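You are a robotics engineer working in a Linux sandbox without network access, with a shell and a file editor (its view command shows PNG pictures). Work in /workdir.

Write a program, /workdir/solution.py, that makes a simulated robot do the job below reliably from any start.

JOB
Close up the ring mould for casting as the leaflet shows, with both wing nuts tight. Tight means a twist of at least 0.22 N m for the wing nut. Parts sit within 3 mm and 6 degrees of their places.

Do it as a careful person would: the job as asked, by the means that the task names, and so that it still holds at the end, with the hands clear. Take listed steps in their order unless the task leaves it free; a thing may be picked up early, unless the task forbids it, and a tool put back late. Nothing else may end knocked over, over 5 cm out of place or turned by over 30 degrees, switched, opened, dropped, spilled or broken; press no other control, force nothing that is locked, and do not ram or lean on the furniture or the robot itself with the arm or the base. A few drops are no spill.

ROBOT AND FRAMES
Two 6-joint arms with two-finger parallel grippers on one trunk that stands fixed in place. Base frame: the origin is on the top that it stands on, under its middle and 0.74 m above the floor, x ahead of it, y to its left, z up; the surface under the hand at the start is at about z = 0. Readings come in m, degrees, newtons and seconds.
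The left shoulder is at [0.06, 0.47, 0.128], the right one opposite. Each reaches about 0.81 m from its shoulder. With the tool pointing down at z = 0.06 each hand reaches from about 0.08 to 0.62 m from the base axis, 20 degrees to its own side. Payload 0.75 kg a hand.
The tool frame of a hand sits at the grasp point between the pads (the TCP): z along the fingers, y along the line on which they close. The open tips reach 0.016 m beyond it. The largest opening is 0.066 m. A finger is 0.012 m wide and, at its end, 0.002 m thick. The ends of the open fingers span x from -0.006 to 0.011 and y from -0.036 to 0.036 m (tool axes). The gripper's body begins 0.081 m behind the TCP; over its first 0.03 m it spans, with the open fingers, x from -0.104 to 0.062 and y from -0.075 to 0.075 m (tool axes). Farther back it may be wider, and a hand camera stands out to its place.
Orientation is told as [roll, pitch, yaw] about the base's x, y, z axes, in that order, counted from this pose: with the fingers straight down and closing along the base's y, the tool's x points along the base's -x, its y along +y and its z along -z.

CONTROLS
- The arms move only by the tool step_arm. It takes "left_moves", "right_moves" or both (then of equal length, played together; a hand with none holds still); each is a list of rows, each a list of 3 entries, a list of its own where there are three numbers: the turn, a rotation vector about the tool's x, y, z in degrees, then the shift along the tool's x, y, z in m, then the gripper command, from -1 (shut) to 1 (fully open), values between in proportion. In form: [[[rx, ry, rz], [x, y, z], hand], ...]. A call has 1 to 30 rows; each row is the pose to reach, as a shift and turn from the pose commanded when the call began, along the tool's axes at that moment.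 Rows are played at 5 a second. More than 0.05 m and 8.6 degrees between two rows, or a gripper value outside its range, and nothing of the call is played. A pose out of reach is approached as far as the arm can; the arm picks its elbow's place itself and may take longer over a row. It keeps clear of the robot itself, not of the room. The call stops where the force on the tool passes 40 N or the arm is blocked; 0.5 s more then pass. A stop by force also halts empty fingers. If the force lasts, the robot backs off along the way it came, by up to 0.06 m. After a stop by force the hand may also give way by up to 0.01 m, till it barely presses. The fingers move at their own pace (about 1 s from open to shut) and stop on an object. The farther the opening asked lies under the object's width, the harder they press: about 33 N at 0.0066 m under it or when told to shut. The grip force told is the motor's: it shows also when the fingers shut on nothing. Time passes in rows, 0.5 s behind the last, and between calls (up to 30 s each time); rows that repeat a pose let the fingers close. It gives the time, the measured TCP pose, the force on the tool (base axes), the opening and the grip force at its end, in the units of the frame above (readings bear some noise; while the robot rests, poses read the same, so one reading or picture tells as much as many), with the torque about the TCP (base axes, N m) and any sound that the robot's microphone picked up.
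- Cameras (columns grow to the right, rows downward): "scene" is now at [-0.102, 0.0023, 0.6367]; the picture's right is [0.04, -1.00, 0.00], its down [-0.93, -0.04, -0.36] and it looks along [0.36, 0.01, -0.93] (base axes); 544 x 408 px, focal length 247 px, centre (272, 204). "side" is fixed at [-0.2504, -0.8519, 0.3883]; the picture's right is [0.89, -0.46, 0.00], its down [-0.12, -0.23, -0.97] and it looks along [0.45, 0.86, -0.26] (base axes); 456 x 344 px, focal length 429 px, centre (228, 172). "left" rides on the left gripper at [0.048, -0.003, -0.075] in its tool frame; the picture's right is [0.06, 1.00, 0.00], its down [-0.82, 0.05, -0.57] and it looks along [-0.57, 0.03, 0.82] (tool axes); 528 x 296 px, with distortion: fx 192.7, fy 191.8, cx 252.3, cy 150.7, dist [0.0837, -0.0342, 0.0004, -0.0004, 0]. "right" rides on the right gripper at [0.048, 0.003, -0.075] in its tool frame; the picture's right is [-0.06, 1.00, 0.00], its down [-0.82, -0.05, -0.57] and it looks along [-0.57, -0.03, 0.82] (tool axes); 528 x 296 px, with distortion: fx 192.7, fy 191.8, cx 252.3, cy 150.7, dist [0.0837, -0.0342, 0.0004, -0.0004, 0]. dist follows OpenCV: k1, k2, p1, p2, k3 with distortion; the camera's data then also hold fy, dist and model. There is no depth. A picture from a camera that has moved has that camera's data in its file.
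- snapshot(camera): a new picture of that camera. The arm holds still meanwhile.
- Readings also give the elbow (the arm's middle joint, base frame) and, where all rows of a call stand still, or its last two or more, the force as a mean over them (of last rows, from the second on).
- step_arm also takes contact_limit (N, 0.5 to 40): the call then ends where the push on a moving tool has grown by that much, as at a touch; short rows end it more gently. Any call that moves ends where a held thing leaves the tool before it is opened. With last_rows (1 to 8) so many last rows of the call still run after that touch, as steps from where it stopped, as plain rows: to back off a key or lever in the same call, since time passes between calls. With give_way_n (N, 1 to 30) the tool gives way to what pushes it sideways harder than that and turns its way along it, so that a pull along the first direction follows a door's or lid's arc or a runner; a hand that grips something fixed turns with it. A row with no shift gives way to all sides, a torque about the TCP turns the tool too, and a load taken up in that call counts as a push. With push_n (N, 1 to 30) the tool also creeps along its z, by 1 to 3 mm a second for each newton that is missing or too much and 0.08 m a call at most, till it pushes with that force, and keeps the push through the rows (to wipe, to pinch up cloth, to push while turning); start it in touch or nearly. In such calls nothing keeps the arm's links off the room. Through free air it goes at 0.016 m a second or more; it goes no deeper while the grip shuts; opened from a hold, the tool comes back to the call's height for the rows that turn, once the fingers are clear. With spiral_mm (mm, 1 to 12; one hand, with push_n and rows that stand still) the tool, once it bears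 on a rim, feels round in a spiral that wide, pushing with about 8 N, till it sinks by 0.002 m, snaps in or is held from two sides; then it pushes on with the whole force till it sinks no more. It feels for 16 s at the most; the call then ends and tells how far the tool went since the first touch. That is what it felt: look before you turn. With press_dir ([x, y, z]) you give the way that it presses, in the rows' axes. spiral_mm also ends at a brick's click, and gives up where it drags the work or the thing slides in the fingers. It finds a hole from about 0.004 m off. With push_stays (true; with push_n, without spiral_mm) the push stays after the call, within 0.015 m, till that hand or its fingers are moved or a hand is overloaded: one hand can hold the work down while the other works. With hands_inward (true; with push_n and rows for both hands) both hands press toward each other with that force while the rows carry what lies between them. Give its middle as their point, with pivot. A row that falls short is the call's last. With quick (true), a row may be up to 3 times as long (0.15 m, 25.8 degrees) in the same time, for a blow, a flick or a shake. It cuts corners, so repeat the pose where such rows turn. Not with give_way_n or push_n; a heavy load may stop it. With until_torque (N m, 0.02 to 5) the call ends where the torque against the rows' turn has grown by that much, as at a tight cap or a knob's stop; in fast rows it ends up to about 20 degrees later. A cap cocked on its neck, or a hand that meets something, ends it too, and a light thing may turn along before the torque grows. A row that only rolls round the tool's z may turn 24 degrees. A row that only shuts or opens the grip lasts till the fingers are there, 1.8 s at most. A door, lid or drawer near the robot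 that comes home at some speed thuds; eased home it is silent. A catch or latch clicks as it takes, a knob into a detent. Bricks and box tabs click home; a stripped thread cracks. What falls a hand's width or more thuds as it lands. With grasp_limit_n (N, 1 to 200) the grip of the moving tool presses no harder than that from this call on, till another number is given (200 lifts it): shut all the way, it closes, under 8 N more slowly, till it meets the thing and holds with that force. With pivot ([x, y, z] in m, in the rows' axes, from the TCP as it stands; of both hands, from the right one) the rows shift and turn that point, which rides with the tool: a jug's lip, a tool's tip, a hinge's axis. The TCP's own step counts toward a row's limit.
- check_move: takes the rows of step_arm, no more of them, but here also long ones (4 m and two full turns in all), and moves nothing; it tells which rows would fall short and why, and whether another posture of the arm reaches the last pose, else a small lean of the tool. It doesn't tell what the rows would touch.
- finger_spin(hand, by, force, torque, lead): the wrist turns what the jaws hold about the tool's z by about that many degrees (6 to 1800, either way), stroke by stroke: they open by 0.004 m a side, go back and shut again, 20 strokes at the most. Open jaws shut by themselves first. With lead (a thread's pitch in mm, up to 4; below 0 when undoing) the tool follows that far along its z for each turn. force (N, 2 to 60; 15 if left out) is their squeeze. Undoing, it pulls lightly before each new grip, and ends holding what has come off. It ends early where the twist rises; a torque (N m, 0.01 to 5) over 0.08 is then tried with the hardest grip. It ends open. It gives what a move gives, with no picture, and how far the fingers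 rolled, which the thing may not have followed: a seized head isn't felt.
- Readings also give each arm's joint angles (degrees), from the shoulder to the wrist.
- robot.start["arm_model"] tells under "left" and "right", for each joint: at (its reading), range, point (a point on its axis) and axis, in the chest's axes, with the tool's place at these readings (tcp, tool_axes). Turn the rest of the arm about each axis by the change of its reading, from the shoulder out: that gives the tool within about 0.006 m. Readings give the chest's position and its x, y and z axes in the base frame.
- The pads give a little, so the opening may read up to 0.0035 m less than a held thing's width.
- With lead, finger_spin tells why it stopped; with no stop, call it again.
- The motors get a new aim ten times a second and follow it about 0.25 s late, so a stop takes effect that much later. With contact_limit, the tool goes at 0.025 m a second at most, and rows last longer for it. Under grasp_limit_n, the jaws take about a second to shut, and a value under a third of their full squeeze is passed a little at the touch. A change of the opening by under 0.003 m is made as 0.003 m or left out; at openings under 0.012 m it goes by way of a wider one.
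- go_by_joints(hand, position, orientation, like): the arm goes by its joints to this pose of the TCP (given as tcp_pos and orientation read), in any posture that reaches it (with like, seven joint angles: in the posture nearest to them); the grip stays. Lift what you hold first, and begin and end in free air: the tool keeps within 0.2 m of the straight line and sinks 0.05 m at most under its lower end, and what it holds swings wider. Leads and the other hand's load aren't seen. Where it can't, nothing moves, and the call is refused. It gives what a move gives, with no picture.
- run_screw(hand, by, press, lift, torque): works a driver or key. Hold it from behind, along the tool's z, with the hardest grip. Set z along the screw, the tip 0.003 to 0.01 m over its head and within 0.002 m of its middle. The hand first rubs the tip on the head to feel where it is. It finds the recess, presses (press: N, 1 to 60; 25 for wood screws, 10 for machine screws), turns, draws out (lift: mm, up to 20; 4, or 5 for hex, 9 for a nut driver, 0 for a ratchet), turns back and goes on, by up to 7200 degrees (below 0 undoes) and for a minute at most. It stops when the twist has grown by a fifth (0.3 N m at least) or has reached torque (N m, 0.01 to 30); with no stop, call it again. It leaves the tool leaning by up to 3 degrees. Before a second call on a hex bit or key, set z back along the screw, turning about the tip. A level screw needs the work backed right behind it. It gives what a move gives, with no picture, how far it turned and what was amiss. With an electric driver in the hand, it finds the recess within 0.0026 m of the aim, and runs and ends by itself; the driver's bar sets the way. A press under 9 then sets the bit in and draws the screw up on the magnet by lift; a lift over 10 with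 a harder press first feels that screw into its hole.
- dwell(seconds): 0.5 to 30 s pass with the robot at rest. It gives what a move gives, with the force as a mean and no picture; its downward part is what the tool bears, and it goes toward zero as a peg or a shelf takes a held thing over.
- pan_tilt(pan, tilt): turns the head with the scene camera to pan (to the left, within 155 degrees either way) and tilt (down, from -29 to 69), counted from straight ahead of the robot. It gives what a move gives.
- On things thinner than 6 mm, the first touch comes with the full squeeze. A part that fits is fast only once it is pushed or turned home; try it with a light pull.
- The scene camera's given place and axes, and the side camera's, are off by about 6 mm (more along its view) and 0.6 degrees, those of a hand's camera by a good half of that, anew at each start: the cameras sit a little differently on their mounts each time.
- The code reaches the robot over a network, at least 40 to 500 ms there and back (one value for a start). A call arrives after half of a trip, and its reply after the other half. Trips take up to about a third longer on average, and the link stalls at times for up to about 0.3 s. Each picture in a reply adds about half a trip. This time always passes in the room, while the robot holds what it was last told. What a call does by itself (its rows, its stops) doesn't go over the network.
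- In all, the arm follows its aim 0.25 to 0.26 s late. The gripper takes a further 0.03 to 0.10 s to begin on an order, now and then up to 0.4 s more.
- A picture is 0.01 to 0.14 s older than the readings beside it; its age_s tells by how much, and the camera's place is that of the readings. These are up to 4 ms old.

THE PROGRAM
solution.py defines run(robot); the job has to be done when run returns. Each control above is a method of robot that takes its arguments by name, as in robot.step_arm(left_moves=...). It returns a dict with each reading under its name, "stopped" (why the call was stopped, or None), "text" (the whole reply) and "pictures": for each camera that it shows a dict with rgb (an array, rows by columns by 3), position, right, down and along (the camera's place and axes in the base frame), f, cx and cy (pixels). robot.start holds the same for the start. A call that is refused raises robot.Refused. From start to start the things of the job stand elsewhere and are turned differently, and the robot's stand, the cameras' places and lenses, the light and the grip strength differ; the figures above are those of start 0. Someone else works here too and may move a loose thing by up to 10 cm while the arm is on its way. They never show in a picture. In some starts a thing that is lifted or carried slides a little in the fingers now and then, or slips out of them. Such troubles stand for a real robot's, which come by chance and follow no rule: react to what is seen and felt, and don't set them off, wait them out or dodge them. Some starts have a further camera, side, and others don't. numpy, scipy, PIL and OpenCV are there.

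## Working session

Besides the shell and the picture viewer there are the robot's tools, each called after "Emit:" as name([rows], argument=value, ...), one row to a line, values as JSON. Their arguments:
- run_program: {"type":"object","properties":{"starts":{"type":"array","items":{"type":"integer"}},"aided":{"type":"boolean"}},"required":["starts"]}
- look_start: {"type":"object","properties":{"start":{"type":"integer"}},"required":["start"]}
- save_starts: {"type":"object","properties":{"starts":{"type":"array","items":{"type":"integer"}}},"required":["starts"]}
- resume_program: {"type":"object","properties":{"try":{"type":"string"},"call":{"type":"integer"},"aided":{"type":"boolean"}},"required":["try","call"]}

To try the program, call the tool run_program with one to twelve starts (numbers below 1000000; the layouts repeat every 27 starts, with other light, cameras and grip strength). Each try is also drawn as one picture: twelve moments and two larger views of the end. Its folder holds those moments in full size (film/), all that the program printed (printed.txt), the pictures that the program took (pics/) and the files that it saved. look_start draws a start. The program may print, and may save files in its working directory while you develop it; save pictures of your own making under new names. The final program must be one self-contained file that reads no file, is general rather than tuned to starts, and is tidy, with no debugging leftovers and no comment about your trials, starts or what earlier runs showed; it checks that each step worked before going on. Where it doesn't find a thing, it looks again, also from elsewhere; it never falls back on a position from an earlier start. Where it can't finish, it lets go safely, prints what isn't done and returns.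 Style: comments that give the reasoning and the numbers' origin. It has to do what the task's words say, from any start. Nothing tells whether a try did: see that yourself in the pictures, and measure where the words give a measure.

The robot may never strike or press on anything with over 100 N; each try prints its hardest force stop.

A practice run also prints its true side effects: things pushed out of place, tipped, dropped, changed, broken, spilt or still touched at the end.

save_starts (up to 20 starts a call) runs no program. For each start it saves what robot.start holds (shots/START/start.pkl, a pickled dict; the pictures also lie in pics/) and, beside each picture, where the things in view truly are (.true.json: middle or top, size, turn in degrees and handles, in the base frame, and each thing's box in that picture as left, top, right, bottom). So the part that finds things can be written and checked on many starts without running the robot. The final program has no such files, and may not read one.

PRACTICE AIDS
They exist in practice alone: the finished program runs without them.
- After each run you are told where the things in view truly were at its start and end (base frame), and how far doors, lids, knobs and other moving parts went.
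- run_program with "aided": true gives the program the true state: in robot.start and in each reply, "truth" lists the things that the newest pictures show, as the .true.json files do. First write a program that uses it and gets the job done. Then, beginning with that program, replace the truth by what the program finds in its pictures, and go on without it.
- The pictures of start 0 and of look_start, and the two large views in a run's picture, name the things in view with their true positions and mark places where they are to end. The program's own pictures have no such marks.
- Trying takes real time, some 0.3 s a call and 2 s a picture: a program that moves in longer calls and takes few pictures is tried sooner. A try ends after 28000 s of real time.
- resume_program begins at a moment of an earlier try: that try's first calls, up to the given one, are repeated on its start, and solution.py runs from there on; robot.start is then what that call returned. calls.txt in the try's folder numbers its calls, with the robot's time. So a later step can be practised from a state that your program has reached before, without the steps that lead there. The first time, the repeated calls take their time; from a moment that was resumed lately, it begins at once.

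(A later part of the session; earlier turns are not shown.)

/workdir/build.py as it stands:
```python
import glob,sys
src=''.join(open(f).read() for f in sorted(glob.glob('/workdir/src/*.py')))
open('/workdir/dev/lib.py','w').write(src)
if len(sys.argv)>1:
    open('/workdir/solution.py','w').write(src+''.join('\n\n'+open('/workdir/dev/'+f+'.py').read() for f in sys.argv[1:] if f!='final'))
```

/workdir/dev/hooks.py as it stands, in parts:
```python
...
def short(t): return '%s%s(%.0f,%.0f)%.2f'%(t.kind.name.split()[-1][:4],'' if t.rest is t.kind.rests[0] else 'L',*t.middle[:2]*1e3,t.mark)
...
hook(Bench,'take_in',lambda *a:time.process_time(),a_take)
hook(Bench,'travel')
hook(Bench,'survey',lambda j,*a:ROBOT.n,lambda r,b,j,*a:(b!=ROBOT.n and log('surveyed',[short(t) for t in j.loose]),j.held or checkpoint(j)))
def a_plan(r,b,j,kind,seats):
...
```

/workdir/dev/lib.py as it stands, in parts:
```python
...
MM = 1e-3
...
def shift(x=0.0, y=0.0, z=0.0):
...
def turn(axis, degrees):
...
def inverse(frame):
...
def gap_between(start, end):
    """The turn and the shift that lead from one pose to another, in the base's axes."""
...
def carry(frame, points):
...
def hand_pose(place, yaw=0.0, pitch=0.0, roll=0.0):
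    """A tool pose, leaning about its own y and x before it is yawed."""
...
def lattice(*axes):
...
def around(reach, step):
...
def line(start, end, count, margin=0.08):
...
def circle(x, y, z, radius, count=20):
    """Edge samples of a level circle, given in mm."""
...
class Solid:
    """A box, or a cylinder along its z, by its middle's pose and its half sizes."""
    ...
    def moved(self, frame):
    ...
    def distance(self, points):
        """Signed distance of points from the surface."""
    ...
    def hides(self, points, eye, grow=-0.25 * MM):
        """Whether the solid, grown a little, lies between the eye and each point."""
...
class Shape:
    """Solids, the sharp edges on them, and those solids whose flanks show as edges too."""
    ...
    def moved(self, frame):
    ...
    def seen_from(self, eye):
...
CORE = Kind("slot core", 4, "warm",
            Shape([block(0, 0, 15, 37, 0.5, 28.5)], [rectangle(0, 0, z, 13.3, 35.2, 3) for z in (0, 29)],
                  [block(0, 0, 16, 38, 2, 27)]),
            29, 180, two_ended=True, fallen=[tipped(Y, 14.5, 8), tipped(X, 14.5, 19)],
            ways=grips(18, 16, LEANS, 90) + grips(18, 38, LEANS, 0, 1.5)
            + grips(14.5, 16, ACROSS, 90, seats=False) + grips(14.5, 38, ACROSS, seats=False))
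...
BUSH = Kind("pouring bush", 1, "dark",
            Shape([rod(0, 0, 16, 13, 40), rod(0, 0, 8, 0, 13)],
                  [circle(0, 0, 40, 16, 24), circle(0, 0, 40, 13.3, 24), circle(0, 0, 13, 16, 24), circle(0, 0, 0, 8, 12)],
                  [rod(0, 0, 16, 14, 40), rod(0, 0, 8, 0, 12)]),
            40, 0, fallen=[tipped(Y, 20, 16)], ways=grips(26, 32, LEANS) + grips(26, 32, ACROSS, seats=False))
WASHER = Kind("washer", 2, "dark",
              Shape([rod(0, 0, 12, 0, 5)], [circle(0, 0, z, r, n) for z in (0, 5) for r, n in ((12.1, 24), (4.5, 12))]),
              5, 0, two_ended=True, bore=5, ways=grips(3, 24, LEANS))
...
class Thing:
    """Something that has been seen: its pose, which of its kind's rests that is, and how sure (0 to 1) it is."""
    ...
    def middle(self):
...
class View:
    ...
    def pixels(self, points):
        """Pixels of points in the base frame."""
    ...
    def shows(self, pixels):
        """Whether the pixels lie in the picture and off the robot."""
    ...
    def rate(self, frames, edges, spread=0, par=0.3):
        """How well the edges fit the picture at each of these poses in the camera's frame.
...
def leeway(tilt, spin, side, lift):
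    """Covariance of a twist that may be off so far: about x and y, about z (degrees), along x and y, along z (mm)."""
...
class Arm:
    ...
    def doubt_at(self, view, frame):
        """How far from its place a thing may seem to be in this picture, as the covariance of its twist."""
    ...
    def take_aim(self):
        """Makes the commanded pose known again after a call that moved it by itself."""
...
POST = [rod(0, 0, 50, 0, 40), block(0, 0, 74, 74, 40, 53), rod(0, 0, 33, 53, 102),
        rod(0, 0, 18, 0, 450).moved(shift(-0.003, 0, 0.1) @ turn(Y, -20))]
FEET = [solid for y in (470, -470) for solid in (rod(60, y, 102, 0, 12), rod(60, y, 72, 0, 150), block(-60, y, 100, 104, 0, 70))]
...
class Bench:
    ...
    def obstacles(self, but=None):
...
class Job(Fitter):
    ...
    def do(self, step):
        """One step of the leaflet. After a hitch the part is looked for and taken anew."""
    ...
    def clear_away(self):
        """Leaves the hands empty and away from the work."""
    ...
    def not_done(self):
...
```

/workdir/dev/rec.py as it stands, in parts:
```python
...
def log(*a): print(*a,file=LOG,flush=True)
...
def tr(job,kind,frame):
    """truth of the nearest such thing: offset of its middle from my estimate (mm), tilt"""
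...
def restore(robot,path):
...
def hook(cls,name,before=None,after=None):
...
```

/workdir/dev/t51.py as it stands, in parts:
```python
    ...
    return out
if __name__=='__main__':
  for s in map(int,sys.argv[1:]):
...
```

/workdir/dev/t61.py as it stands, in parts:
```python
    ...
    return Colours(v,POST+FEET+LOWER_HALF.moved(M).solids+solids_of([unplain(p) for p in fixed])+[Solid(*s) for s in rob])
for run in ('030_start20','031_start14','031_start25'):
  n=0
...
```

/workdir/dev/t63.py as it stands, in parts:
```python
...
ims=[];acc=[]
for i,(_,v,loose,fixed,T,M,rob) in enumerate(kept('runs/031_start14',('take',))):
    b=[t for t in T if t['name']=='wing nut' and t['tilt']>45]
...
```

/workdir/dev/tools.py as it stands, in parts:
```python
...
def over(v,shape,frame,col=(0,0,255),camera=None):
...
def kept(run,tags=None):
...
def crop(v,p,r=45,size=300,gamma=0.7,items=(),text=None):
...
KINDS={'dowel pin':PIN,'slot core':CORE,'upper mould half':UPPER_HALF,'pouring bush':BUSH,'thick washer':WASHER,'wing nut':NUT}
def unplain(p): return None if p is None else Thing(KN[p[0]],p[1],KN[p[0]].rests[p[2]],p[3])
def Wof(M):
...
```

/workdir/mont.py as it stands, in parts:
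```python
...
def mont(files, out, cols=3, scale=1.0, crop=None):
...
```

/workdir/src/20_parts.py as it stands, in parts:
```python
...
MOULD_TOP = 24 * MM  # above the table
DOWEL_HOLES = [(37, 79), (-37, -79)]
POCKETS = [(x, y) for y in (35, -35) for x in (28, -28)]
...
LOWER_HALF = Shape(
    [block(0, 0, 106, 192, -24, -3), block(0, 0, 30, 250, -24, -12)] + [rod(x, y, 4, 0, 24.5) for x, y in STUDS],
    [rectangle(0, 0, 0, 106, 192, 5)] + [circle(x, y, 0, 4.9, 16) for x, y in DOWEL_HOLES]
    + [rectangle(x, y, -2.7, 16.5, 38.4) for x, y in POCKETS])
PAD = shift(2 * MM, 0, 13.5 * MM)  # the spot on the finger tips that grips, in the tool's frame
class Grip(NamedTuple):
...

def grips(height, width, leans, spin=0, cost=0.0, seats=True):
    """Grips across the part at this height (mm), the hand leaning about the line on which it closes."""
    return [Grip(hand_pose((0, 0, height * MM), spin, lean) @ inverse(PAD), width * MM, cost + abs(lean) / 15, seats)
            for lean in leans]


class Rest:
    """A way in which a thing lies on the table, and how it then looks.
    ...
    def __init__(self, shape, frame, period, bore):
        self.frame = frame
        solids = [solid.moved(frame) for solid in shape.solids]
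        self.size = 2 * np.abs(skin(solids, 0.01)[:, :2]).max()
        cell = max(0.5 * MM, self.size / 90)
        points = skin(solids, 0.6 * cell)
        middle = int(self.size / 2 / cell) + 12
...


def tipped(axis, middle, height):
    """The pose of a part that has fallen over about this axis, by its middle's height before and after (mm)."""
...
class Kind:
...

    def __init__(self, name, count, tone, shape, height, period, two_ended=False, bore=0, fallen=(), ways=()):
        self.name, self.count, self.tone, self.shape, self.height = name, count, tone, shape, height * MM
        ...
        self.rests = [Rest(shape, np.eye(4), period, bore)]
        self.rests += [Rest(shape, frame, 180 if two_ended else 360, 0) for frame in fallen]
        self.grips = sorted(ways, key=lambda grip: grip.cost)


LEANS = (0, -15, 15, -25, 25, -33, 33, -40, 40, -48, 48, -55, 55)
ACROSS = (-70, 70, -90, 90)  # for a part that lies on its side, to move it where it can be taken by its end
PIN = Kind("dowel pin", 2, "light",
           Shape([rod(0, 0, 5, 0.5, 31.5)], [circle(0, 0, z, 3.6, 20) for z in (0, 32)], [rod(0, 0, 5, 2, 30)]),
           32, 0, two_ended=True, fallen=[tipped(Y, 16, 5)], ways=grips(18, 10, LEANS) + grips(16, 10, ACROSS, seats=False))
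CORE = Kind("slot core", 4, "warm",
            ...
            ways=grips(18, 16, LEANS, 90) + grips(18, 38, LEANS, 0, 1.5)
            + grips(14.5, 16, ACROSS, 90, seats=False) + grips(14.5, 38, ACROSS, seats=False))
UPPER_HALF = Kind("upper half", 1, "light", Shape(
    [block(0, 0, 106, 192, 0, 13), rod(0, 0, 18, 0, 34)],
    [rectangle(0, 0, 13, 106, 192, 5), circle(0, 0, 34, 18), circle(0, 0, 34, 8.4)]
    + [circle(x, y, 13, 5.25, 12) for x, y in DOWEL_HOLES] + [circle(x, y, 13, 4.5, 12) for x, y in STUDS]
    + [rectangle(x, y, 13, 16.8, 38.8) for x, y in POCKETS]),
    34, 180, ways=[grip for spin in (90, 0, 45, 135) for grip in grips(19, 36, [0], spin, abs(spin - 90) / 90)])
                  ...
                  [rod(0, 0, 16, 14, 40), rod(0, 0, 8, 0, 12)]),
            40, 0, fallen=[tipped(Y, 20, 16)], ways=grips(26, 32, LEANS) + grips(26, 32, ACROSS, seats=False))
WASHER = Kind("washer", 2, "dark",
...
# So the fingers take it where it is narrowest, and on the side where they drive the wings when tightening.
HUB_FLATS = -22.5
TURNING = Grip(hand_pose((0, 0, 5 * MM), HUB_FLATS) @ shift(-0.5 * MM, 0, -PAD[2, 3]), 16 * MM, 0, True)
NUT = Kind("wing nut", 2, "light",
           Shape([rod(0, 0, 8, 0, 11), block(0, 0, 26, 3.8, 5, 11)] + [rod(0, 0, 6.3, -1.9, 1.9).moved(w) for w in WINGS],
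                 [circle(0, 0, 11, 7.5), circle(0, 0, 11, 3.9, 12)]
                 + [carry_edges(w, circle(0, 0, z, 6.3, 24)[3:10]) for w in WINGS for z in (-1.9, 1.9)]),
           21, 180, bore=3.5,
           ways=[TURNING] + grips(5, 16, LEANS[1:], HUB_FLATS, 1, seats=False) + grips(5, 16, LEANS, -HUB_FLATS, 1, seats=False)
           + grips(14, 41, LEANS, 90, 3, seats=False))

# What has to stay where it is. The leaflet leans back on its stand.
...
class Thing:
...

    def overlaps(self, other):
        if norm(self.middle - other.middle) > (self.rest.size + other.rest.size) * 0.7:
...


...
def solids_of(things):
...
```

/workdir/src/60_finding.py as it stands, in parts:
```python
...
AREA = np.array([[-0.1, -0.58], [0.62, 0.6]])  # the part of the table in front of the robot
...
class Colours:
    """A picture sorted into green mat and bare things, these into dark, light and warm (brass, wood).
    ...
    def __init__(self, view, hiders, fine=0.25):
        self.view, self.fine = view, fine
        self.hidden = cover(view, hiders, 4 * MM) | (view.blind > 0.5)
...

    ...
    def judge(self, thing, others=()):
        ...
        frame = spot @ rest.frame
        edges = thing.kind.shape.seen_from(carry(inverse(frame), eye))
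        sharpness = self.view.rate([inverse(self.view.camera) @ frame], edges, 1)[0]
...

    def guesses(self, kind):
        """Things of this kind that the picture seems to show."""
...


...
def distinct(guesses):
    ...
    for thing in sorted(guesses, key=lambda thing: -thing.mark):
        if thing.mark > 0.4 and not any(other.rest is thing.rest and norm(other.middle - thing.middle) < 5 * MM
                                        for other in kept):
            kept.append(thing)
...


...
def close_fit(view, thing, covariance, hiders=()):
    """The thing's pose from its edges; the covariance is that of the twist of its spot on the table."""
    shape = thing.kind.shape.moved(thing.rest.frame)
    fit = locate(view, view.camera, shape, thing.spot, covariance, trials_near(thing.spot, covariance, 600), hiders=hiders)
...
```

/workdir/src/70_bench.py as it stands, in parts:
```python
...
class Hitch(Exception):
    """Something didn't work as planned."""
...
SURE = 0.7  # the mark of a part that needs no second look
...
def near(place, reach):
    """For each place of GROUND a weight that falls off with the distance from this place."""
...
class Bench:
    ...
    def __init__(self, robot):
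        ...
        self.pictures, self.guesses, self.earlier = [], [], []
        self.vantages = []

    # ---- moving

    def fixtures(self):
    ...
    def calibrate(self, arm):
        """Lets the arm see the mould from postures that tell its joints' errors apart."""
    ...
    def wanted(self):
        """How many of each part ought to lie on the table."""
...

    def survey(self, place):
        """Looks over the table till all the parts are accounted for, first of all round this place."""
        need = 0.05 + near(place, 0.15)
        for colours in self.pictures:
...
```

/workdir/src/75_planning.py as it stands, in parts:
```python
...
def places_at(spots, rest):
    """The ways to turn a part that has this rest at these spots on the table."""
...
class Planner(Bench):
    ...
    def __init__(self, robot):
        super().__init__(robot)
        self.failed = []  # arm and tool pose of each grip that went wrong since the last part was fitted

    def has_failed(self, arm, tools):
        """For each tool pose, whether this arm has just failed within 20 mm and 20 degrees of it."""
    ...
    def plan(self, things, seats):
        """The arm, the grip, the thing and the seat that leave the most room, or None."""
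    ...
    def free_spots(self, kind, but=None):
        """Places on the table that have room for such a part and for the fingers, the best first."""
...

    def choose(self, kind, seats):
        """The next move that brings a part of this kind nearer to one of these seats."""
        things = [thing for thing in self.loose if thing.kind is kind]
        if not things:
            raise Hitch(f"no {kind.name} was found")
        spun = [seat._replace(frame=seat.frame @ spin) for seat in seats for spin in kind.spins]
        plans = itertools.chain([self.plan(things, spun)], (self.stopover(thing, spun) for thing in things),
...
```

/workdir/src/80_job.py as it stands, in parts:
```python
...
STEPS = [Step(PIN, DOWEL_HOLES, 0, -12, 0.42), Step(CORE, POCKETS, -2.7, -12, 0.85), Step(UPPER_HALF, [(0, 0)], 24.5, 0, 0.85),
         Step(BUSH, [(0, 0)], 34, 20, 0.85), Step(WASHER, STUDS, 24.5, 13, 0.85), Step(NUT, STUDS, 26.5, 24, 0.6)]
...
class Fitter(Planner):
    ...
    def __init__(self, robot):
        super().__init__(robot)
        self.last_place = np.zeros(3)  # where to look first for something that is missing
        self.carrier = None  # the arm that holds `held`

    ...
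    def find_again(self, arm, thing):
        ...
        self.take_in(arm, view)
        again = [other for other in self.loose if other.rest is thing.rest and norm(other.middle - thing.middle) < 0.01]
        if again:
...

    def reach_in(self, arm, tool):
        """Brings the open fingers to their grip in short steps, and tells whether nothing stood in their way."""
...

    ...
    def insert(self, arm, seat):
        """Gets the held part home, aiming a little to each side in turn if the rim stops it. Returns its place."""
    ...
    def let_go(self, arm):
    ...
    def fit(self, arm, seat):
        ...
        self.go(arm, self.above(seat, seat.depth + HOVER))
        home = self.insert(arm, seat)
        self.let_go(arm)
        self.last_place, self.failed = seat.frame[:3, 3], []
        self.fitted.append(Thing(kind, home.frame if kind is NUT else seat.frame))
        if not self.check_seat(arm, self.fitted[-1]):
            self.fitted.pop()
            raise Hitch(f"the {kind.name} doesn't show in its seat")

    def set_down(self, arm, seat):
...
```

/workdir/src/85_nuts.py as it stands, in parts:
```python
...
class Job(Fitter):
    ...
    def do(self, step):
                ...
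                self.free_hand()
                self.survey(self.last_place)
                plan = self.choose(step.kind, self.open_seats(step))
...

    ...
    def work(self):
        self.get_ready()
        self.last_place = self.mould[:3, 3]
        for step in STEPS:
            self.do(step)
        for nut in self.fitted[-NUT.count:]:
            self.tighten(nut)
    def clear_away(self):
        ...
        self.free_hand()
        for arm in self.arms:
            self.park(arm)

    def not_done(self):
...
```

View /workdir/v/a.png

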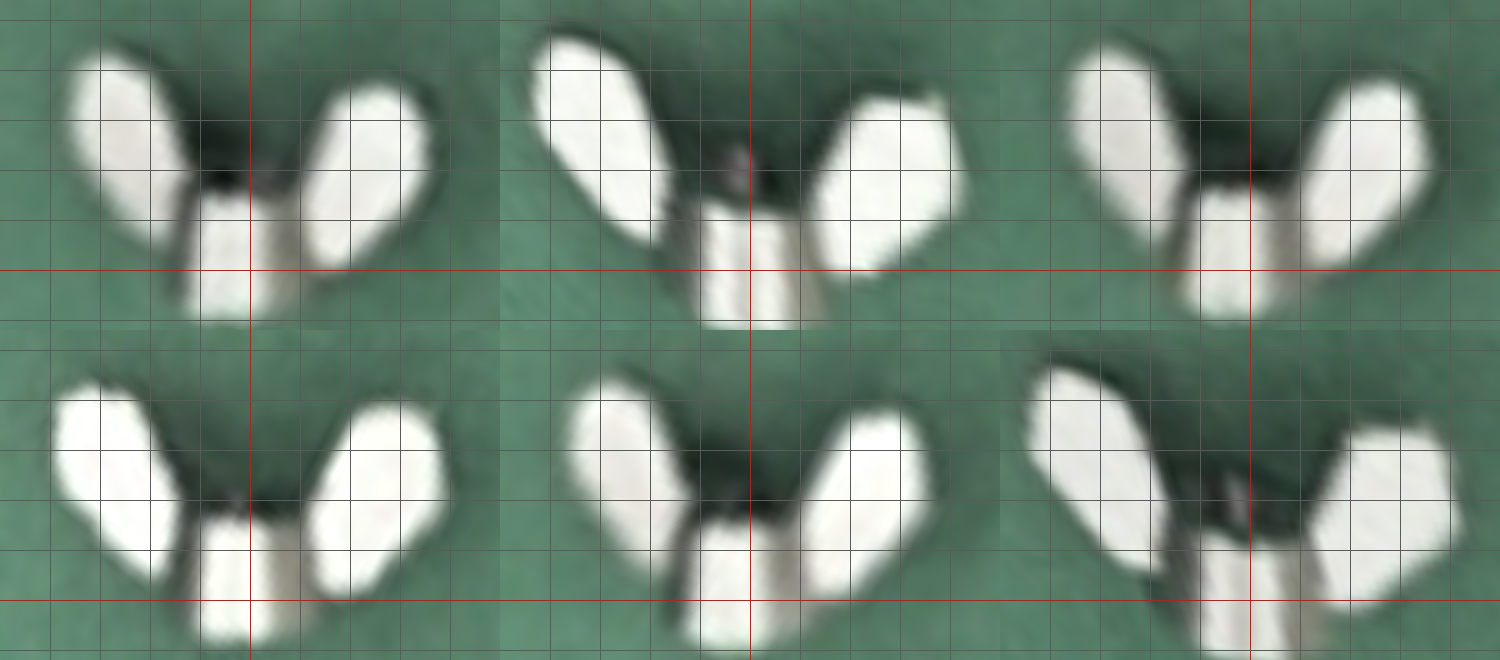

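```bash
cd /workdir && python3 - <<'EOF'
def sub(f,a,b):
    s=open(f).read(); assert s.count(a)==1,(f,a,s.count(a)); open(f,'w').write(s.replace(a,b))
f='src/20_parts.py'
sub(f,'''def grips(height, width, leans, spin=0, cost=0.0, seats=True):
    """Grips across the part at this height (mm), the hand leaning about the line on which it closes."""
    return [Grip(hand_pose((0, 0, height * MM), spin, lean) @ inverse(PAD), width * MM, cost + abs(lean) / 15, seats)
            for lean in leans]
''','''def grips(height, width, leans, spin=0, cost=0.0, seats=True, deeper=0.0):
    """Grips across the part at this height (mm), the hand leaning about the line on which it closes."""
    return [Grip(hand_pose((0, 0, height * MM), spin, lean) @ shift(z=deeper * MM) @ inverse(PAD), width * MM,
                 cost + abs(lean) / 15, seats) for lean in leans]


def end_grips(length, spins=(90,)):
    """Grips from end to end of a part that has fallen over, for when it lies against a wall."""
    return [Grip(shift(z=length / 2 * MM) @ turn(Z, spin) @ turn(X, way) @ hand_pose((0, 0, 0)) @ inverse(PAD), length * MM, 7, False)
            for spin in spins for way in (90, -90)]
''')
sub(f,'''        self.frame = frame
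        solids = [solid''','''        self.shape, self.frame = shape, frame
        solids = [solid''')
sub(f,'''bore=0, fallen=(), ways=()):''','''bore=0, fallen=(), profile=(), ways=()):''')
sub(f,'''        self.rests += [Rest(shape, frame, 180 if two_ended else 360, 0) for frame in fallen]''',
'''        on_its_side = Shape(shape.solids, [shape.edges, *profile], shape.flanked)  # more edges may show then
        self.rests += [Rest(on_its_side, frame, 180 if two_ended else 360, 0) for frame in fallen]''')
sub(f,'''ways=grips(18, 10, LEANS) + grips(16, 10, ACROSS, seats=False))''','''ways=grips(18, 10, LEANS) + grips(16, 10, ACROSS, seats=False) + end_grips(32))''')
sub(f,'''grips(14.5, 38, ACROSS, seats=False))''','''grips(14.5, 38, ACROSS, seats=False)
            + end_grips(29, (90, 70, 110, 0, -20, 20)))''')
sub(f,'''grips(26, 32, ACROSS, seats=False))''','''grips(26, 32, ACROSS, seats=False) + end_grips(40))''')
sub(f,'''           21, 180, bore=3.5,
''','''           21, 180, bore=3.5, fallen=[tipped(X, 10.5, 8) @ turn(Z, roll) for roll in (-ON_A_WING, ON_A_WING)],
           profile=[line(np.multiply(a, [x, y, 1]) * MM, np.multiply(b, [x, y, 1]) * MM, 6) for x in (1, -1) for y in (1, -1)
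                    for a, b in (((9, 1.9, 1.5), (18.8, 1.9, 10.5)), ((6.3, 1.9, 10), (9, 1.9, 17.5)))] + [circle(0, 0, 0, 7.5)],
''')
sub(f,'''           + grips(14, 41, LEANS, 90, 3, seats=False))''','''           + grips(14, 41, LEANS, 90, 3, seats=False)
           + [grip for roll in (-ON_A_WING, ON_A_WING) for grip in grips(14.7, 39, (-55, 55), 90 + roll, 3, False, 3.5)])''')
sub(f,'''HUB_FLATS = -22.5
''','''HUB_FLATS = -22.5
ON_A_WING = 18  # a nut that has fallen over rolls so far, till one wing touches the table
''')
f='src/60_finding.py'
sub(f,'edges = thing.kind.shape.seen_from(carry(inverse(frame), eye))','edges = rest.shape.seen_from(carry(inverse(frame), eye))')
sub(f,'shape = thing.kind.shape.moved(thing.rest.frame)','shape = thing.rest.shape.moved(thing.rest.frame)')
EOF
python3 build.py; cat > dev/t64.py <<'EOF'
from tools import *
ims=[]
def colours_of(v,M,fixed,rob):
    return Colours(v,POST+FEET+LOWER_HALF.moved(M).solids+solids_of([unplain(p) for p in fixed])+[Solid(*s) for s in rob])
last=0
for i,(_,v,loose,fixed,T,M,rob) in enumerate(kept('runs/031_start14',('take',))):
    b=[t for t in T if t['name']=='wing nut' and t['tilt']>45]
    if not b: continue
    b=b[0];p=carry(inverse(Wof(M)),b['centre']);d=norm(v.camera[:3,3]-p)
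    if d<.33 and v.shows(v.pixels(p[None]+lattice([-.02,.02],[-.02,.02],[0]))).all() and i<105:
        c=colours_of(v,M,fixed,rob);g=[t for k in (NUT,PIN) for t in c.guesses(k) if norm(t.middle-p)<.03]
        print(i,round(d,2),[(t.kind.name[-3:],t.kind.rests.index(t.rest),round(t.mark,2)) for t in g])
        g=[t for t in g if t.kind is NUT]
        if g:
            t=max(g,key=lambda t:t.mark);f=close_fit(v,t,leeway(.05,4,3,.3));print('   ',f.share,f.mark,(t.middle-p)*1e3)
            ims.append(crop(v,p,6/d,240,items=[over(v,t.rest.shape,f.frame)]))
mont(ims[:12],'v/a.png',6)
EOF
python3 dev/t64.py
```

```text
67 0.26 [('nut', 0, np.float64(0.54)), ('nut', 0, np.float64(0.57)), ('nut', 1, np.float64(0.89)), ('nut', 2, np.float64(0.97)), ('pin', 0, np.float64(0.64)), ('pin', 0, np.float64(0.64)), ('pin', 0, np.float64(0.64)), ('pin', 1, np.float64(0.65)), ('pin', 1, np.float64(0.68))]
    0.6210526315789474 0.29956054687499994 [-2.71 -0.17  0.04]
76 0.29 [('nut', 0, np.float64(0.74)), ('nut', 1, np.float64(0.54)), ('nut', 2, np.float64(0.97)), ('pin', 0, np.float64(0.66)), ('pin', 0, np.float64(0.7)), ('pin', 0, np.float64(0.53)), ('pin', 1, np.float64(0.65)), ('pin', 1, np.float64(0.52))]
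    0.5154639175257731 0.3067360160277062 [-3.03  0.84  0.04]
82 0.29 [('nut', 0, np.float64(0.69)), ('nut', 1, np.float64(0.57)), ('nut', 2, np.float64(0.98)), ('pin', 0, np.float64(0.63)), ('pin', 0, np.float64(0.65)), ('pin', 0, np.float64(0.61)), ('pin', 1, np.float64(0.63))]
    0.6521739130434783 0.2931714928668478 [-2.88  1.18  0.04]
84 0.25 [('nut', 0, np.float64(0.56)), ('nut', 0, np.float64(0.55)), ('nut', 1, np.float64(0.91)), ('nut', 2, np.float64(1.0)), ('pin', 0, np.float64(0.67)), ('pin', 0, np.float64(0.66)), ('pin', 1, np.float64(0.7)), ('pin', 1, np.float64(0.68))]
    0.6979166666666666 0.34553070068359376 [-1.82 -0.03  0.04]
86 0.24 [('nut', 0, np.float64(0.62)), ('nut', 1, np.float64(0.87)), ('nut', 2, np.float64(0.96)), ('pin', 0, np.float64(0.62)), ('pin', 0, np.float64(0.65)), ('pin', 1, np.float64(0.73)), ('pin', 1, np.float64(0.6))]
    0.6470588235294118 0.3250430836397061 [-2.19  0.07  0.04]
92 0.29 [('nut', 0, np.float64(0.63)), ('nut', 1, np.float64(0.71)), ('nut', 2, np.float64(1.0)), ('pin', 0, np.float64(0.62)), ('pin', 0, np.float64(0.67)), ('pin', 0, np.float64(0.66)), ('pin', 1, np.float64(0.62)), ('pin', 1, np.float64(0.53))]
    0.6344086021505376 0.30070275747647845 [-2.98  1.05  0.04]
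101 0.26 [('nut', 0, np.float64(0.56)), ('nut', 0, np.float64(0.56)), ('nut', 1, np.float64(0.88)), ('nut', 2, np.float64(0.99)), ('pin', 0, np.float64(0.65)), ('pin', 0, np.float64(0.64)), ('pin', 1, np.float64(0.71)), ('pin', 1, np.float64(0.67))]
    0.6458333333333334 0.3359513600667318 [-1.94  0.16  0.04]
```

View /workdir/v/a.png

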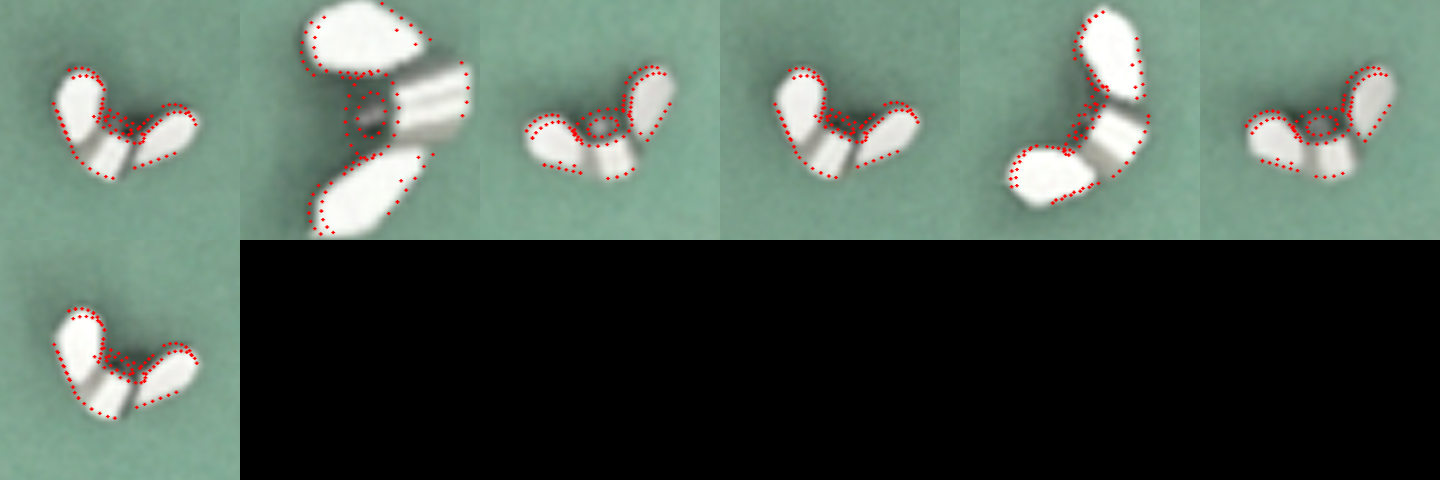

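```bash
cd /workdir && python3 - <<'EOF'
def sub(f,a,b):
    s=open(f).read(); assert s.count(a)==1,(f,a,s.count(a)); open(f,'w').write(s.replace(a,b))
f='src/60_finding.py'
sub(f,'self.view, self.fine = view, fine','self.view, self.hiders, self.fine = view, hiders, fine')
sub(f,'''    def guesses(self, kind):''','''    def sees(self, points):
        """Whether the camera has a clear and near view of each point."""
        eye = self.view.camera[:3, 3]
        seen = self.view.shows(self.view.pixels(points)) & (norm(points - eye, axis=1) < 1.4 * self.fine)
        for solid in self.hiders:
            seen[seen] = ~solid.hides(points[seen], eye)
        return seen

    def guesses(self, kind):''')
open(f,'a').write('''

def outlines(kind, rest, spots, pictures):
    """Things at these spots, rated by their edges alone in all the pictures: the best of each 4 cm square."""
    middles = spots + Thing(kind, rest.frame, rest).middle
    seen, bare = np.array([colours.sees(middles) for colours in pictures]), np.zeros(len(spots))
    for colours, shown in zip(pictures, seen):
        u, v = np.round(colours.view.pixels(middles[shown])).astype(int).T
        bare[shown] += cv2.dilate(colours.bare, np.ones((5, 5)))[v, u]
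    # A spot that shows as plain mat has nothing on it.
    likely = np.flatnonzero((seen.sum(0) > 1) & (bare > 0.6 * seen.sum(0)))
    squares = np.round(spots[likely] / 0.04)
    for square in np.unique(squares, axis=0):
        here, things = likely[(squares == square).all(1)], []
        for yaw in rest.yaws:
            frames, marks = np.tile(turn(Z, yaw) @ rest.frame, (len(here), 1, 1)), np.zeros(len(here))
            frames[:, :3, 3] += spots[here]
            for colours, shown in zip(pictures, seen[:, here]):
                if shown.any():
                    camera = colours.view.camera
                    edges = rest.shape.seen_from(carry(inverse(frames[len(here) // 2]), camera[:3, 3]))
                    marks[shown] += colours.view.rate(inverse(camera) @ frames[shown], edges, 2)
            marks /= seen[:, here].sum(0) + 1  # what few pictures show counts less
            things.append(Thing(kind, frames[marks.argmax()], rest, marks.max()))
        yield max(things, key=lambda thing: thing.mark)
''')
EOF
python3 build.py; cat > dev/t65.py <<'EOF'
from tools import *
import time
def colours_of(v,M,fixed,rob):
    return Colours(v,POST+FEET+LOWER_HALF.moved(M).solids+solids_of([unplain(p) for p in fixed])+[Solid(*s) for s in rob])
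def go(run,a,b,kinds):
    K=list(kept('runs/'+run,('take',)))[a:b];P=[colours_of(v,M,fixed,rob) for _,v,loose,fixed,T,M,rob in K]
    _,v,loose,fixed,T,M,rob=K[-1];known=[unplain(p) for p in loose if p[3]>.7];fixed=[unplain(p) for p in fixed]
    solids=POST+FEET+LOWER_HALF.moved(M).solids+solids_of(fixed+known)
    TT={(t['name'],tuple(t['centre'])):t for k in K for t in k[4]}.values()
    for kind in kinds:
        t0=time.time();out=[]
        for rest in kind.rests:
            spots=lattice(np.arange(-.1,.5,.003),around(.56,.003),[0]);mid=spots+Thing(kind,rest.frame,rest).middle
            ok=np.min([s.distance(mid) for s in solids],0)>2*MM
            out+=list(outlines(kind,rest,spots[ok],P))
        out.sort(key=lambda t:-t.mark);print(run,kind.name,'%.1fs'%(time.time()-t0),len(out))
        for t in out[:5]:
            fs=[close_fit(c.view,t,leeway(.05,5,2,.3),c.hiders) for c in P if c.sees(t.middle[None])[0]]
            c=carry(Wof(M),t.middle);d=min([norm(c-x['centre']) for x in TT if KINDS.get(x['name']) is kind],default=1)
            print('   ',np.round(t.middle*1e3),kind.rests.index(t.rest),'%.2f'%t.mark,'TRUE' if d<.008 else '    ','n',len(fs),'share %.2f mark %.2f'%(np.mean([f.share for f in fs]),np.mean([f.mark for f in fs])),np.round([f.share for f in fs],2))
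if __name__=='__main__':
    go('030_start20',18,34,[BUSH,PIN,CORE,WASHER]);go('030_start20',34,50,[BUSH]);go('031_start14',34,50,[BUSH,PIN,CORE,WASHER,NUT]);go('031_start25',18,34,[BUSH])
EOF
python3 dev/t65.py
```

```text
030_start20 pouring bush 11.1s 223
    [29. 54. 16.] 1 0.19 TRUE n 3 share 0.70 mark 0.13 [0.79 0.64 0.67]
    [ 395. -129.   20.] 0 0.10      n 2 share 0.33 mark -0.01 [0.33 0.34]
    [29. 60. 20.] 0 0.10      n 3 share 0.35 mark 0.01 [0.37 0.37 0.32]
    [29. 57. 20.] 0 0.09 TRUE n 3 share 0.33 mark -0.00 [0.36 0.33 0.3 ]
    [200. -99.  16.] 1 0.08      n 2 share 0.46 mark -0.04 [0.42 0.5 ]
030_start20 dowel pin 4.1s 193
    [  77. -150.   16.] 0 0.25      n 4 share 0.47 mark 0.19 [0.5  0.5  0.34 0.53]
    [  68. -141.    5.] 1 0.15      n 3 share 0.50 mark 0.03 [0.69 0.49 0.33]
    [  71. -135.    5.] 1 0.15      n 3 share 0.59 mark 0.06 [0.78 0.48 0.51]
    [194. 384.   5.] 1 0.14      n 2 share 0.74 mark 0.20 [0.77 0.71]
    [218. 108.   5.] 1 0.14      n 3 share 0.19 mark -0.62 [0.   0.   0.58]
030_start20 slot core 12.9s 309
    [182. 360.  19.] 2 0.15      n 3 share 0.41 mark 0.14 [0.68 0.18 0.37]
    [140. 276.  19.] 2 0.15      n 2 share 0.41 mark 0.14 [0.38 0.45]
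    [173. 357.  19.] 2 0.14      n 3 share 0.40 mark 0.13 [0.53 0.18 0.49]
    [137. 273.  19.] 2 0.13      n 2 share 0.38 mark 0.11 [0.34 0.42]
    [-55. -18.  14.] 0 0.12      n 2 share 0.50 mark 0.17 [0.55 0.44]
030_start20 washer 1.2s 76
    [  71. -141.    2.] 0 0.12      n 3 share 0.38 mark 0.05 [0.36 0.34 0.45]
    [83.  3.  2.] 0 0.11      n 6 share 0.39 mark -0.01 [0.36 0.39 0.31 0.46 0.42 0.42]
    [  74. -138.    2.] 0 0.08      n 3 share 0.48 mark 0.02 [0.53 0.46 0.45]
    [101.   0.   2.] 0 0.06      n 6 share 0.29 mark -0.04 [0.18 0.43 0.33 0.24 0.31 0.24]
    [32. 45.  2.] 0 0.05      n 4 share 0.41 mark -0.06 [0.37 0.53 0.36 0.4 ]
030_start20 pouring bush 10.2s 234
    [29. 54. 16.] 1 0.14 TRUE n 3 share 0.66 mark 0.12 [0.71 0.65 0.63]
    [191. 111.  16.] 1 0.12      n 3 share 0.35 mark -0.05 [0.32 0.36 0.38]
    [491. 378.  16.] 1 0.11      n 2 share 0.24 mark -0.09 [0.35 0.13]
    [26. 60. 20.] 0 0.08      n 2 share 0.37 mark -0.04 [0.43 0.32]
    [191. 114.  20.] 0 0.08      n 3 share 0.26 mark -0.01 [0.25 0.23 0.31]
031_start14 pouring bush 13.8s 289
    [-52. -57.  16.] 1 0.19 TRUE n 4 share 0.79 mark 0.14 [1.   0.78 0.68 0.7 ]
    [ 254. -396.   16.] 1 0.14      n 2 share 0.30 mark 0.19 [0.23 0.36]
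    [ 179. -321.   16.] 1 0.13      n 4 share 0.30 mark 0.01 [0.35 0.25 0.23 0.38]
    [ 251. -354.   16.] 1 0.13      n 3 share 0.31 mark 0.13 [0.26 0.31 0.36]
    [-55. -69.  16.] 1 0.13      n 4 share 0.59 mark 0.02 [0.62 0.62 0.55 0.58]
031_start14 dowel pin 3.7s 230
    [392. 315.   5.] 1 0.27 TRUE n 2 share 0.66 mark 0.17 [0.72 0.6 ]
    [ 302. -114.    5.] 1 0.21      n 4 share 0.49 mark 0.03 [0.6  0.5  0.44 0.41]
    [-58. -24.  16.] 0 0.18      n 3 share 0.51 mark 0.10 [0.5  0.65 0.38]
    [ 392. -165.    5.] 1 0.18      n 2 share 0.55 mark 0.11 [0.45 0.65]
    [ 215. -273.   16.] 0 0.17      n 2 share 0.30 mark 0.20 [0.22 0.38]
031_start14 slot core 16.0s 380
    [-49. -60.  14.] 0 0.17      n 4 share 0.53 mark 0.06 [0.58 0.46 0.59 0.5 ]
    [176. 111.  14.] 0 0.15      n 3 share 0.47 mark 0.09 [0.43 0.42 0.57]
    [-52. -54.  14.] 0 0.14      n 3 share 0.49 mark 0.04 [0.39 0.59 0.48]
    [281.  78.  14.] 0 0.14      n 2 share 0.45 mark 0.05 [0.25 0.65]
    [173. 117.   8.] 1 0.14      n 4 share 0.57 mark 0.14 [0.43 0.66 0.42 0.78]
031_start14 washer 1.2s 82
    [ 302. -114.    2.] 0 0.16      n 4 share 0.35 mark -0.01 [0.37 0.37 0.31 0.37]
    [ 299. -111.    2.] 0 0.14      n 4 share 0.36 mark 0.01 [0.47 0.37 0.31 0.31]
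    [ 239. -165.    2.] 0 0.10      n 4 share 0.34 mark -0.00 [0.41 0.39 0.29 0.27]
    [-49. -66.   2.] 0 0.06      n 4 share 0.35 mark -0.09 [0.35 0.41 0.37 0.29]
    [ 383. -165.    2.] 0 0.05      n 2 share 0.49 mark -0.04 [0.67 0.3 ]
031_start14 wing nut 17.1s 312
    [368. -69.  10.] 0 0.15      n 3 share 0.49 mark 0.02 [0.53 0.46 0.47]
    [ 302. -111.    8.] 2 0.15      n 4 share 0.37 mark -0.03 [0.39 0.33 0.33 0.43]
    [368. -51.  10.] 0 0.15      n 3 share 0.57 mark 0.06 [0.56 0.37 0.78]
    [ 14. 102.  10.] 0 0.15      n 3 share 0.34 mark -0.02 [0.46 0.25 0.31]
    [ 371. -102.   10.] 0 0.14      n 2 share 0.28 mark -0.00 [0.26 0.3 ]
031_start25 pouring bush 14.0s 262
    [ 179. -249.   16.] 1 0.17      n 3 share 0.37 mark 0.03 [0.22 0.35 0.55]
    [ 182. -249.   16.] 1 0.16      n 3 share 0.41 mark 0.05 [0.41 0.29 0.54]
    [ 227. -291.   16.] 1 0.15      n 2 share 0.37 mark 0.08 [0.43 0.3 ]
    [ 230. -300.   16.] 1 0.14      n 2 share 0.25 mark 0.01 [0.24 0.26]
    [-34.  69.  16.] 1 0.12 TRUE n 4 share 0.57 mark 0.02 [0.15 0.71 0.8  0.61]
```

```bash
cd /workdir && python3 - <<'EOF'
def sub(f,a,b):
    s=open(f).read(); assert s.count(a)==1,(f,a,s.count(a)); open(f,'w').write(s.replace(a,b))
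f='src/70_bench.py'
open(f,'a').write('''
    def strays(self, kind):
        """Where the survey's pictures show the edges of such a part, the likeliest first.

        The colours tell a part from the mat only. One that was dropped may lie on the mould, or be
        seen against the robot's post or the floor.
        """
        solids = self.fixtures() + solids_of([thing for thing in self.loose if thing.mark > SURE])
        spots = lattice(np.arange(AREA[0, 0], 0.5, 3 * MM), np.arange(*AREA[:, 1], 3 * MM), [0.0])
        on_mould = LOWER_HALF.solids[0].moved(self.mould).distance(spots + 0.01 * Z) < 0
        spots[on_mould, 2] = self.mould[2, 3] + (0 if self.wanted()[UPPER_HALF] else PLATE)
        things = []
        for rest in kind.rests:
            middles = spots + Thing(kind, rest.frame, rest).middle
            things += outlines(kind, rest, spots[np.min([solid.distance(middles) for solid in solids], 0) > 2 * MM], self.pictures)

        def best_first(things, cost):
            return sorted(things, key=lambda thing: cost * norm(thing.middle - self.last_place) - thing.mark)

        things = best_first(things, 0.3)[:12]
        for thing in things:
            thing.mark = np.mean([close_fit(colours.view, thing, leeway(0.05, 5, 2, 0.3), colours.hiders).share
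                                  for colours in self.pictures if colours.sees(thing.middle[None])[0]])
        return best_first([thing for thing in things if thing.mark > 0.5], 1)
''')
sub(f,'''        self.vantages = []
''','''        self.vantages = []
        self.last_place = np.zeros(3)  # where to look first for something that is missing
''')
sub(f,'''    def survey(self, place):
        """Looks over the table till all the parts are accounted for, first of all round this place."""
        need = 0.05 + near(place, 0.15)''','''    def survey(self):
        """Looks over the table till all the parts are accounted for."""
        need = 0.05 + near(self.last_place, 0.15)''')
sub(f,'''        for arm in self.arms:
            self.calibrate(arm)
''','''        self.last_place = self.mould[:3, 3]
        for arm in self.arms:
            self.calibrate(arm)
''')
f='src/85_nuts.py'
sub(f,'self.survey(self.last_place)','self.survey()')
sub(f,'''        self.last_place = self.mould[:3, 3]
''','')
f='src/20_parts.py'
sub(f,'''DOWEL_HOLES =''','''PLATE = 13 * MM  # the upper half's thickness
DOWEL_HOLES =''')
f='src/75_planning.py'
sub(f,'''since the last part was fitted
''','''since the last part was fitted
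        self.refuted = []  # and the things that a close look didn't bear out
''')
sub(f,'''        things = [thing for thing in self.loose if thing.kind is kind]
        if not things:
            raise Hitch(f"no {kind.name} was found")
''','''        things = self.candidates(kind)
''')
sub(f,'''    def choose(self, kind, seats):''','''    def candidates(self, kind):
        """The parts of this kind that are worth going for. If none shows on the mat, the likeliest stray."""
        def is_new(thing):
            return not any(thing.is_much_like(other) for other in self.refuted)

        things = [thing for thing in self.loose if thing.kind is kind and (thing.mark > SURE or is_new(thing))]
        if things:
            return things
        for thing in filter(is_new, self.strays(kind)):
            if self.plan([thing], places_at(self.free_spots(kind)[:4], thing.rest)):
                self.loose = [other for other in self.loose if other.mark > SURE or not other.overlaps(thing)] + [thing]
                return [thing]
        raise Hitch(f"no {kind.name} was found")

    def choose(self, kind, seats):''')
f='src/20_parts.py'
sub(f,'''    def overlaps(self, other):''','''    def is_much_like(self, other, reach=0.01):
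        return other.rest is self.rest and norm(other.middle - self.middle) < reach

    def overlaps(self, other):''')
f='src/60_finding.py'
sub(f,'''not any(other.rest is thing.rest and norm(other.middle - thing.middle) < 5 * MM
                                        for other in kept):''','''not any(thing.is_much_like(other, 5 * MM) for other in kept):''')
f='src/80_job.py'
sub(f,'''        self.last_place = np.zeros(3)  # where to look first for something that is missing
''','')
s=open(f).read()
a=s.index('        again = [other for other in self.loose');b=s.index('    def reach_in')
s=s[:a]+'''        again = next(filter(thing.is_much_like, self.loose), None)
        guess = again or thing
        self.loose = [other for other in self.loose if other is not again]
        doubt = leeway(0.05, 4 if len(thing.rest.yaws) > 1 else 0.01, 3, 0.3) + arm.doubt_at(view, thing.spot)
        fit = close_fit(view, guess, doubt, self.fixtures() + solids_of([other for other in self.loose if not other.overlaps(guess)]))
        # Where the colours don't bear it out, the edges have to be beyond doubt.
        if fit.share < (0.4 if again else 0.65) or any(other.mark > SURE and other.overlaps(guess) for other in self.loose):
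            self.refuted.append(thing)
            raise Hitch(f"the {thing.kind.name} isn't where it was")
        # Of the poses that look the same, the one that the plan was made for.
        guess.frame = min(fit.frame @ thing.kind.likes, key=lambda frame: norm(gap_between(thing.frame, frame)[:3]))
        self.loose = [other for other in self.loose if not other.overlaps(guess)] + [guess]
        return guess

'''+s[b:]
open(f,'w').write(s)
sub(f,'self.last_place, self.failed = seat.frame[:3, 3], []','self.last_place, self.failed, self.refuted = seat.frame[:3, 3], [], []')
sub(f,'''        home = self.insert(arm, seat)
        self.let_go(arm)
''','''        try:
            home = self.insert(arm, seat)
        except Hitch:
            if self.held:
                raise
            home = seat  # it has slipped out right here, and may well have dropped in
        self.let_go(arm)
''')
sub('dev/hooks.py',"hook(Bench,'travel')","hook(Bench,'travel')\nhook(Bench,'strays',lambda *a:time.process_time(),lambda r,b,j,k:log('STRAYS',[short(t)+tr(j,k,t.frame) for t in r],'%.0fs'%(time.process_time()-b)))")
EOF
grep -n "guess.frame = \|plan.thing" src/80_job.py; sed -n 20,100p src/80_job.py
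```

```text
55:        guess.frame = min(fit.frame @ thing.kind.likes, key=lambda frame: norm(gap_between(thing.frame, frame)[:3]))
69:        arm, kind = plan.arm, plan.thing.kind
70:        self.last_place = plan.thing.middle
72:        self.go(arm, plan.thing.frame @ plan.like @ plan.grip.tool @ BACK)
73:        thing = self.find_again(arm, plan.thing)
76:        lying = plan.thing.frame @ plan.like
STUD_TOP = Shape([], [circle(0, 0, 24.6, 2.95, 24)])  # the flat end inside its chamfer
# The seats' chamfers catch a part from 1 to 1.5 mm off, so these aims cover twice that.
AIMS = [shift(x * MM, y * MM) for x, y in ((0, 0), (0, 0), (1.3, 0), (-1.3, 0), (0, 1.3), (0, -1.3))]


def between_pads(hold, pivot, slide):
    """Covariance of the twist of a held part that may have pivoted (degrees) and slid (mm) between the pads."""
    across = adjoint(inverse(hold) @ PAD)
    return across @ np.diag(np.r_[np.radians([0.6, pivot, 0.6]), np.array([slide, 0.25, slide]) * MM] ** 2) @ across.T


class Fitter(Planner):
    """Picks parts up and puts them down, and checks each move by its readings and pictures."""

    def __init__(self, robot):
        super().__init__(robot)
        self.carrier = None  # the arm that holds `held`

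    # ---- picking up

    def find_again(self, arm, thing):
        """The thing as a close picture shows it, which also shows whether its neighbours are still the same."""
        view = arm.look()
        self.look_afresh()
        self.take_in(arm, view)
        again = next(filter(thing.is_much_like, self.loose), None)
        guess = again or thing
        self.loose = [other for other in self.loose if other is not again]
        doubt = leeway(0.05, 4 if len(thing.rest.yaws) > 1 else 0.01, 3, 0.3) + arm.doubt_at(view, thing.spot)
        fit = close_fit(view, guess, doubt, self.fixtures() + solids_of([other for other in self.loose if not other.overlaps(guess)]))
        # Where the colours don't bear it out, the edges have to be beyond doubt.
        if fit.share < (0.4 if again else 0.65) or any(other.mark > SURE and other.overlaps(guess) for other in self.loose):
            self.refuted.append(thing)
            raise Hitch(f"the {thing.kind.name} isn't where it was")
        # Of the poses that look the same, the one that the plan was made for.
        guess.frame = min(fit.frame @ thing.kind.likes, key=lambda frame: norm(gap_between(thing.frame, frame)[:3]))
        self.loose = [other for other in self.loose if not other.overlaps(guess)] + [guess]
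        return guess

    def reach_in(self, arm, tool):
        """Brings the open fingers to their grip in short steps, and tells whether nothing stood in their way."""
        for back in (30, 22, 14, 7, 0):
            goal = tool @ shift(z=-back * MM)
            stopped = arm.move(goal, 0.006, rest=1)
            if stopped or (goal[:3, 3] - arm.tool[:3, 3]) @ tool[:3, 2] > 4 * MM:
                return False
        return True

    def pick(self, plan):
        arm, kind = plan.arm, plan.thing.kind
        self.last_place = plan.thing.middle
        arm.opening = plan.opening
        self.go(arm, plan.thing.frame @ plan.like @ plan.grip.tool @ BACK)
        thing = self.find_again(arm, plan.thing)
        # The picture shows where the thing is; that it lies level is better known than seen.
        spot = thing.frame @ plan.like
        lying = plan.thing.frame @ plan.like
        level = nudged(lying, gap_between(lying, spot) * [0, 0, 1, 1, 1, 0])
        tools = off_the_table([level @ plan.grip.tool])
        if comfort(arm, tools, tools @ BACK, plan.opening, self.obstacles(thing))[0] == -np.inf:
            self.failed.append((arm, tools[0]))
            raise Hitch(f"there is no room for the fingers at the {kind.name}")
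        tool = spot @ inverse(level) @ tools[0]
        # The pads give, so that the opening reads up to 3.5 mm less than the part's width.
        gripped = self.reach_in(arm, tool) and -4 * MM < arm.set_opening(0) - plan.grip.width < 2 * MM
        self.loose.remove(thing)
        self.look_afresh()
        if not gripped:
            arm.set_opening(plan.opening)
            arm.move(tool @ BACK, 0.01)
            self.failed.append((arm, tool))
            raise Hitch(f"the fingers missed the {kind.name}")
        # The fingers have pushed the part to their middle.
        hold = inverse(arm.tool) @ spot
        hold[1, 3] -= carry(hold @ plan.grip.tool, PAD[:3, 3])[1]
        self.held, self.carrier = Thing(kind, hold), arm
        arm.move(shift(z=0.04) @ arm.tool, 0.01)
        self.check_hold(arm)

    def check_hold(self, arm):
        """Fingers that are told to shut close on nothing once the part has left them."""
```

```bash
cd /workdir && python3 - <<'EOF'
f='src/80_job.py'
s=open(f).read()
a=s.index('        again = next(filter');b=s.index('    def reach_in')
s=s[:a]+'''        again = next(filter(thing.is_much_like, self.loose), None)
        self.loose = [other for other in self.loose if other is not again and (other.mark > SURE or not other.overlaps(thing))]
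        doubt = leeway(0.05, 4 if len(thing.rest.yaws) > 1 else 0.01, 3, 0.3) + arm.doubt_at(view, thing.spot)
        fit = close_fit(view, again or thing, doubt, self.obstacles())
        # Where the colours don't bear it out, the edges have to be beyond doubt.
        if fit.share < (0.4 if again else 0.65):
            self.refuted.append(thing)
            raise Hitch(f"the {thing.kind.name} isn't where it was")
        # Of the poses that look the same, the one that the plan was made for.
        frame = min(fit.frame @ thing.kind.likes, key=lambda frame: norm(gap_between(thing.frame, frame)[:3]))
        self.loose.append(Thing(thing.kind, frame, thing.rest, (again or thing).mark))
        return self.loose[-1]

'''+s[b:]
open(f,'w').write(s)
EOF
ls runs/030_start20/cp | sort -n | tr '\n' ' '; ls runs/031_start14/cp | sort -n | tr '\n' ' ';  ls runs/031_start25/cp | sort -n | tr '\n' ' '; grep -n "" runs/030_start20/calls.txt | sed -n 278,283p | cut -c1-150
cat > dev/n7.py <<'EOF'
def main(robot):
    job=restore(robot,'/workdir/runs/030_start20/cp/343.pkl')
    for a in job.arms: a.take_aim()
    job.do(STEPS[3]);job.clear_away();print(job.not_done())
EOF
python3 build.py rec hooks n7
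```

```text
37.pkl 67.pkl 95.pkl 120.pkl 145.pkl 181.pkl 207.pkl 246.pkl 268.pkl 343.pkl 405.pkl 457.pkl 514.pkl 565.pkl 622.pkl 667.pkl 78.pkl 94.pkl 111.pkl 129.pkl 146.pkl 217.pkl 287.pkl 358.pkl 419.pkl 485.pkl 554.pkl 625.pkl 34.pkl 57.pkl 73.pkl 88.pkl 102.pkl 171.pkl 245.pkl 321.pkl 395.pkl 463.pkl 534.pkl 605.pkl 278:278 610.9 s step_arm
279:279 614.3 s step_arm
280:280 615.5 s go_by_joints
281:281 619.1 s step_arm
282:282 622.7 s step_arm
283:283 623.2 s snapshot
```

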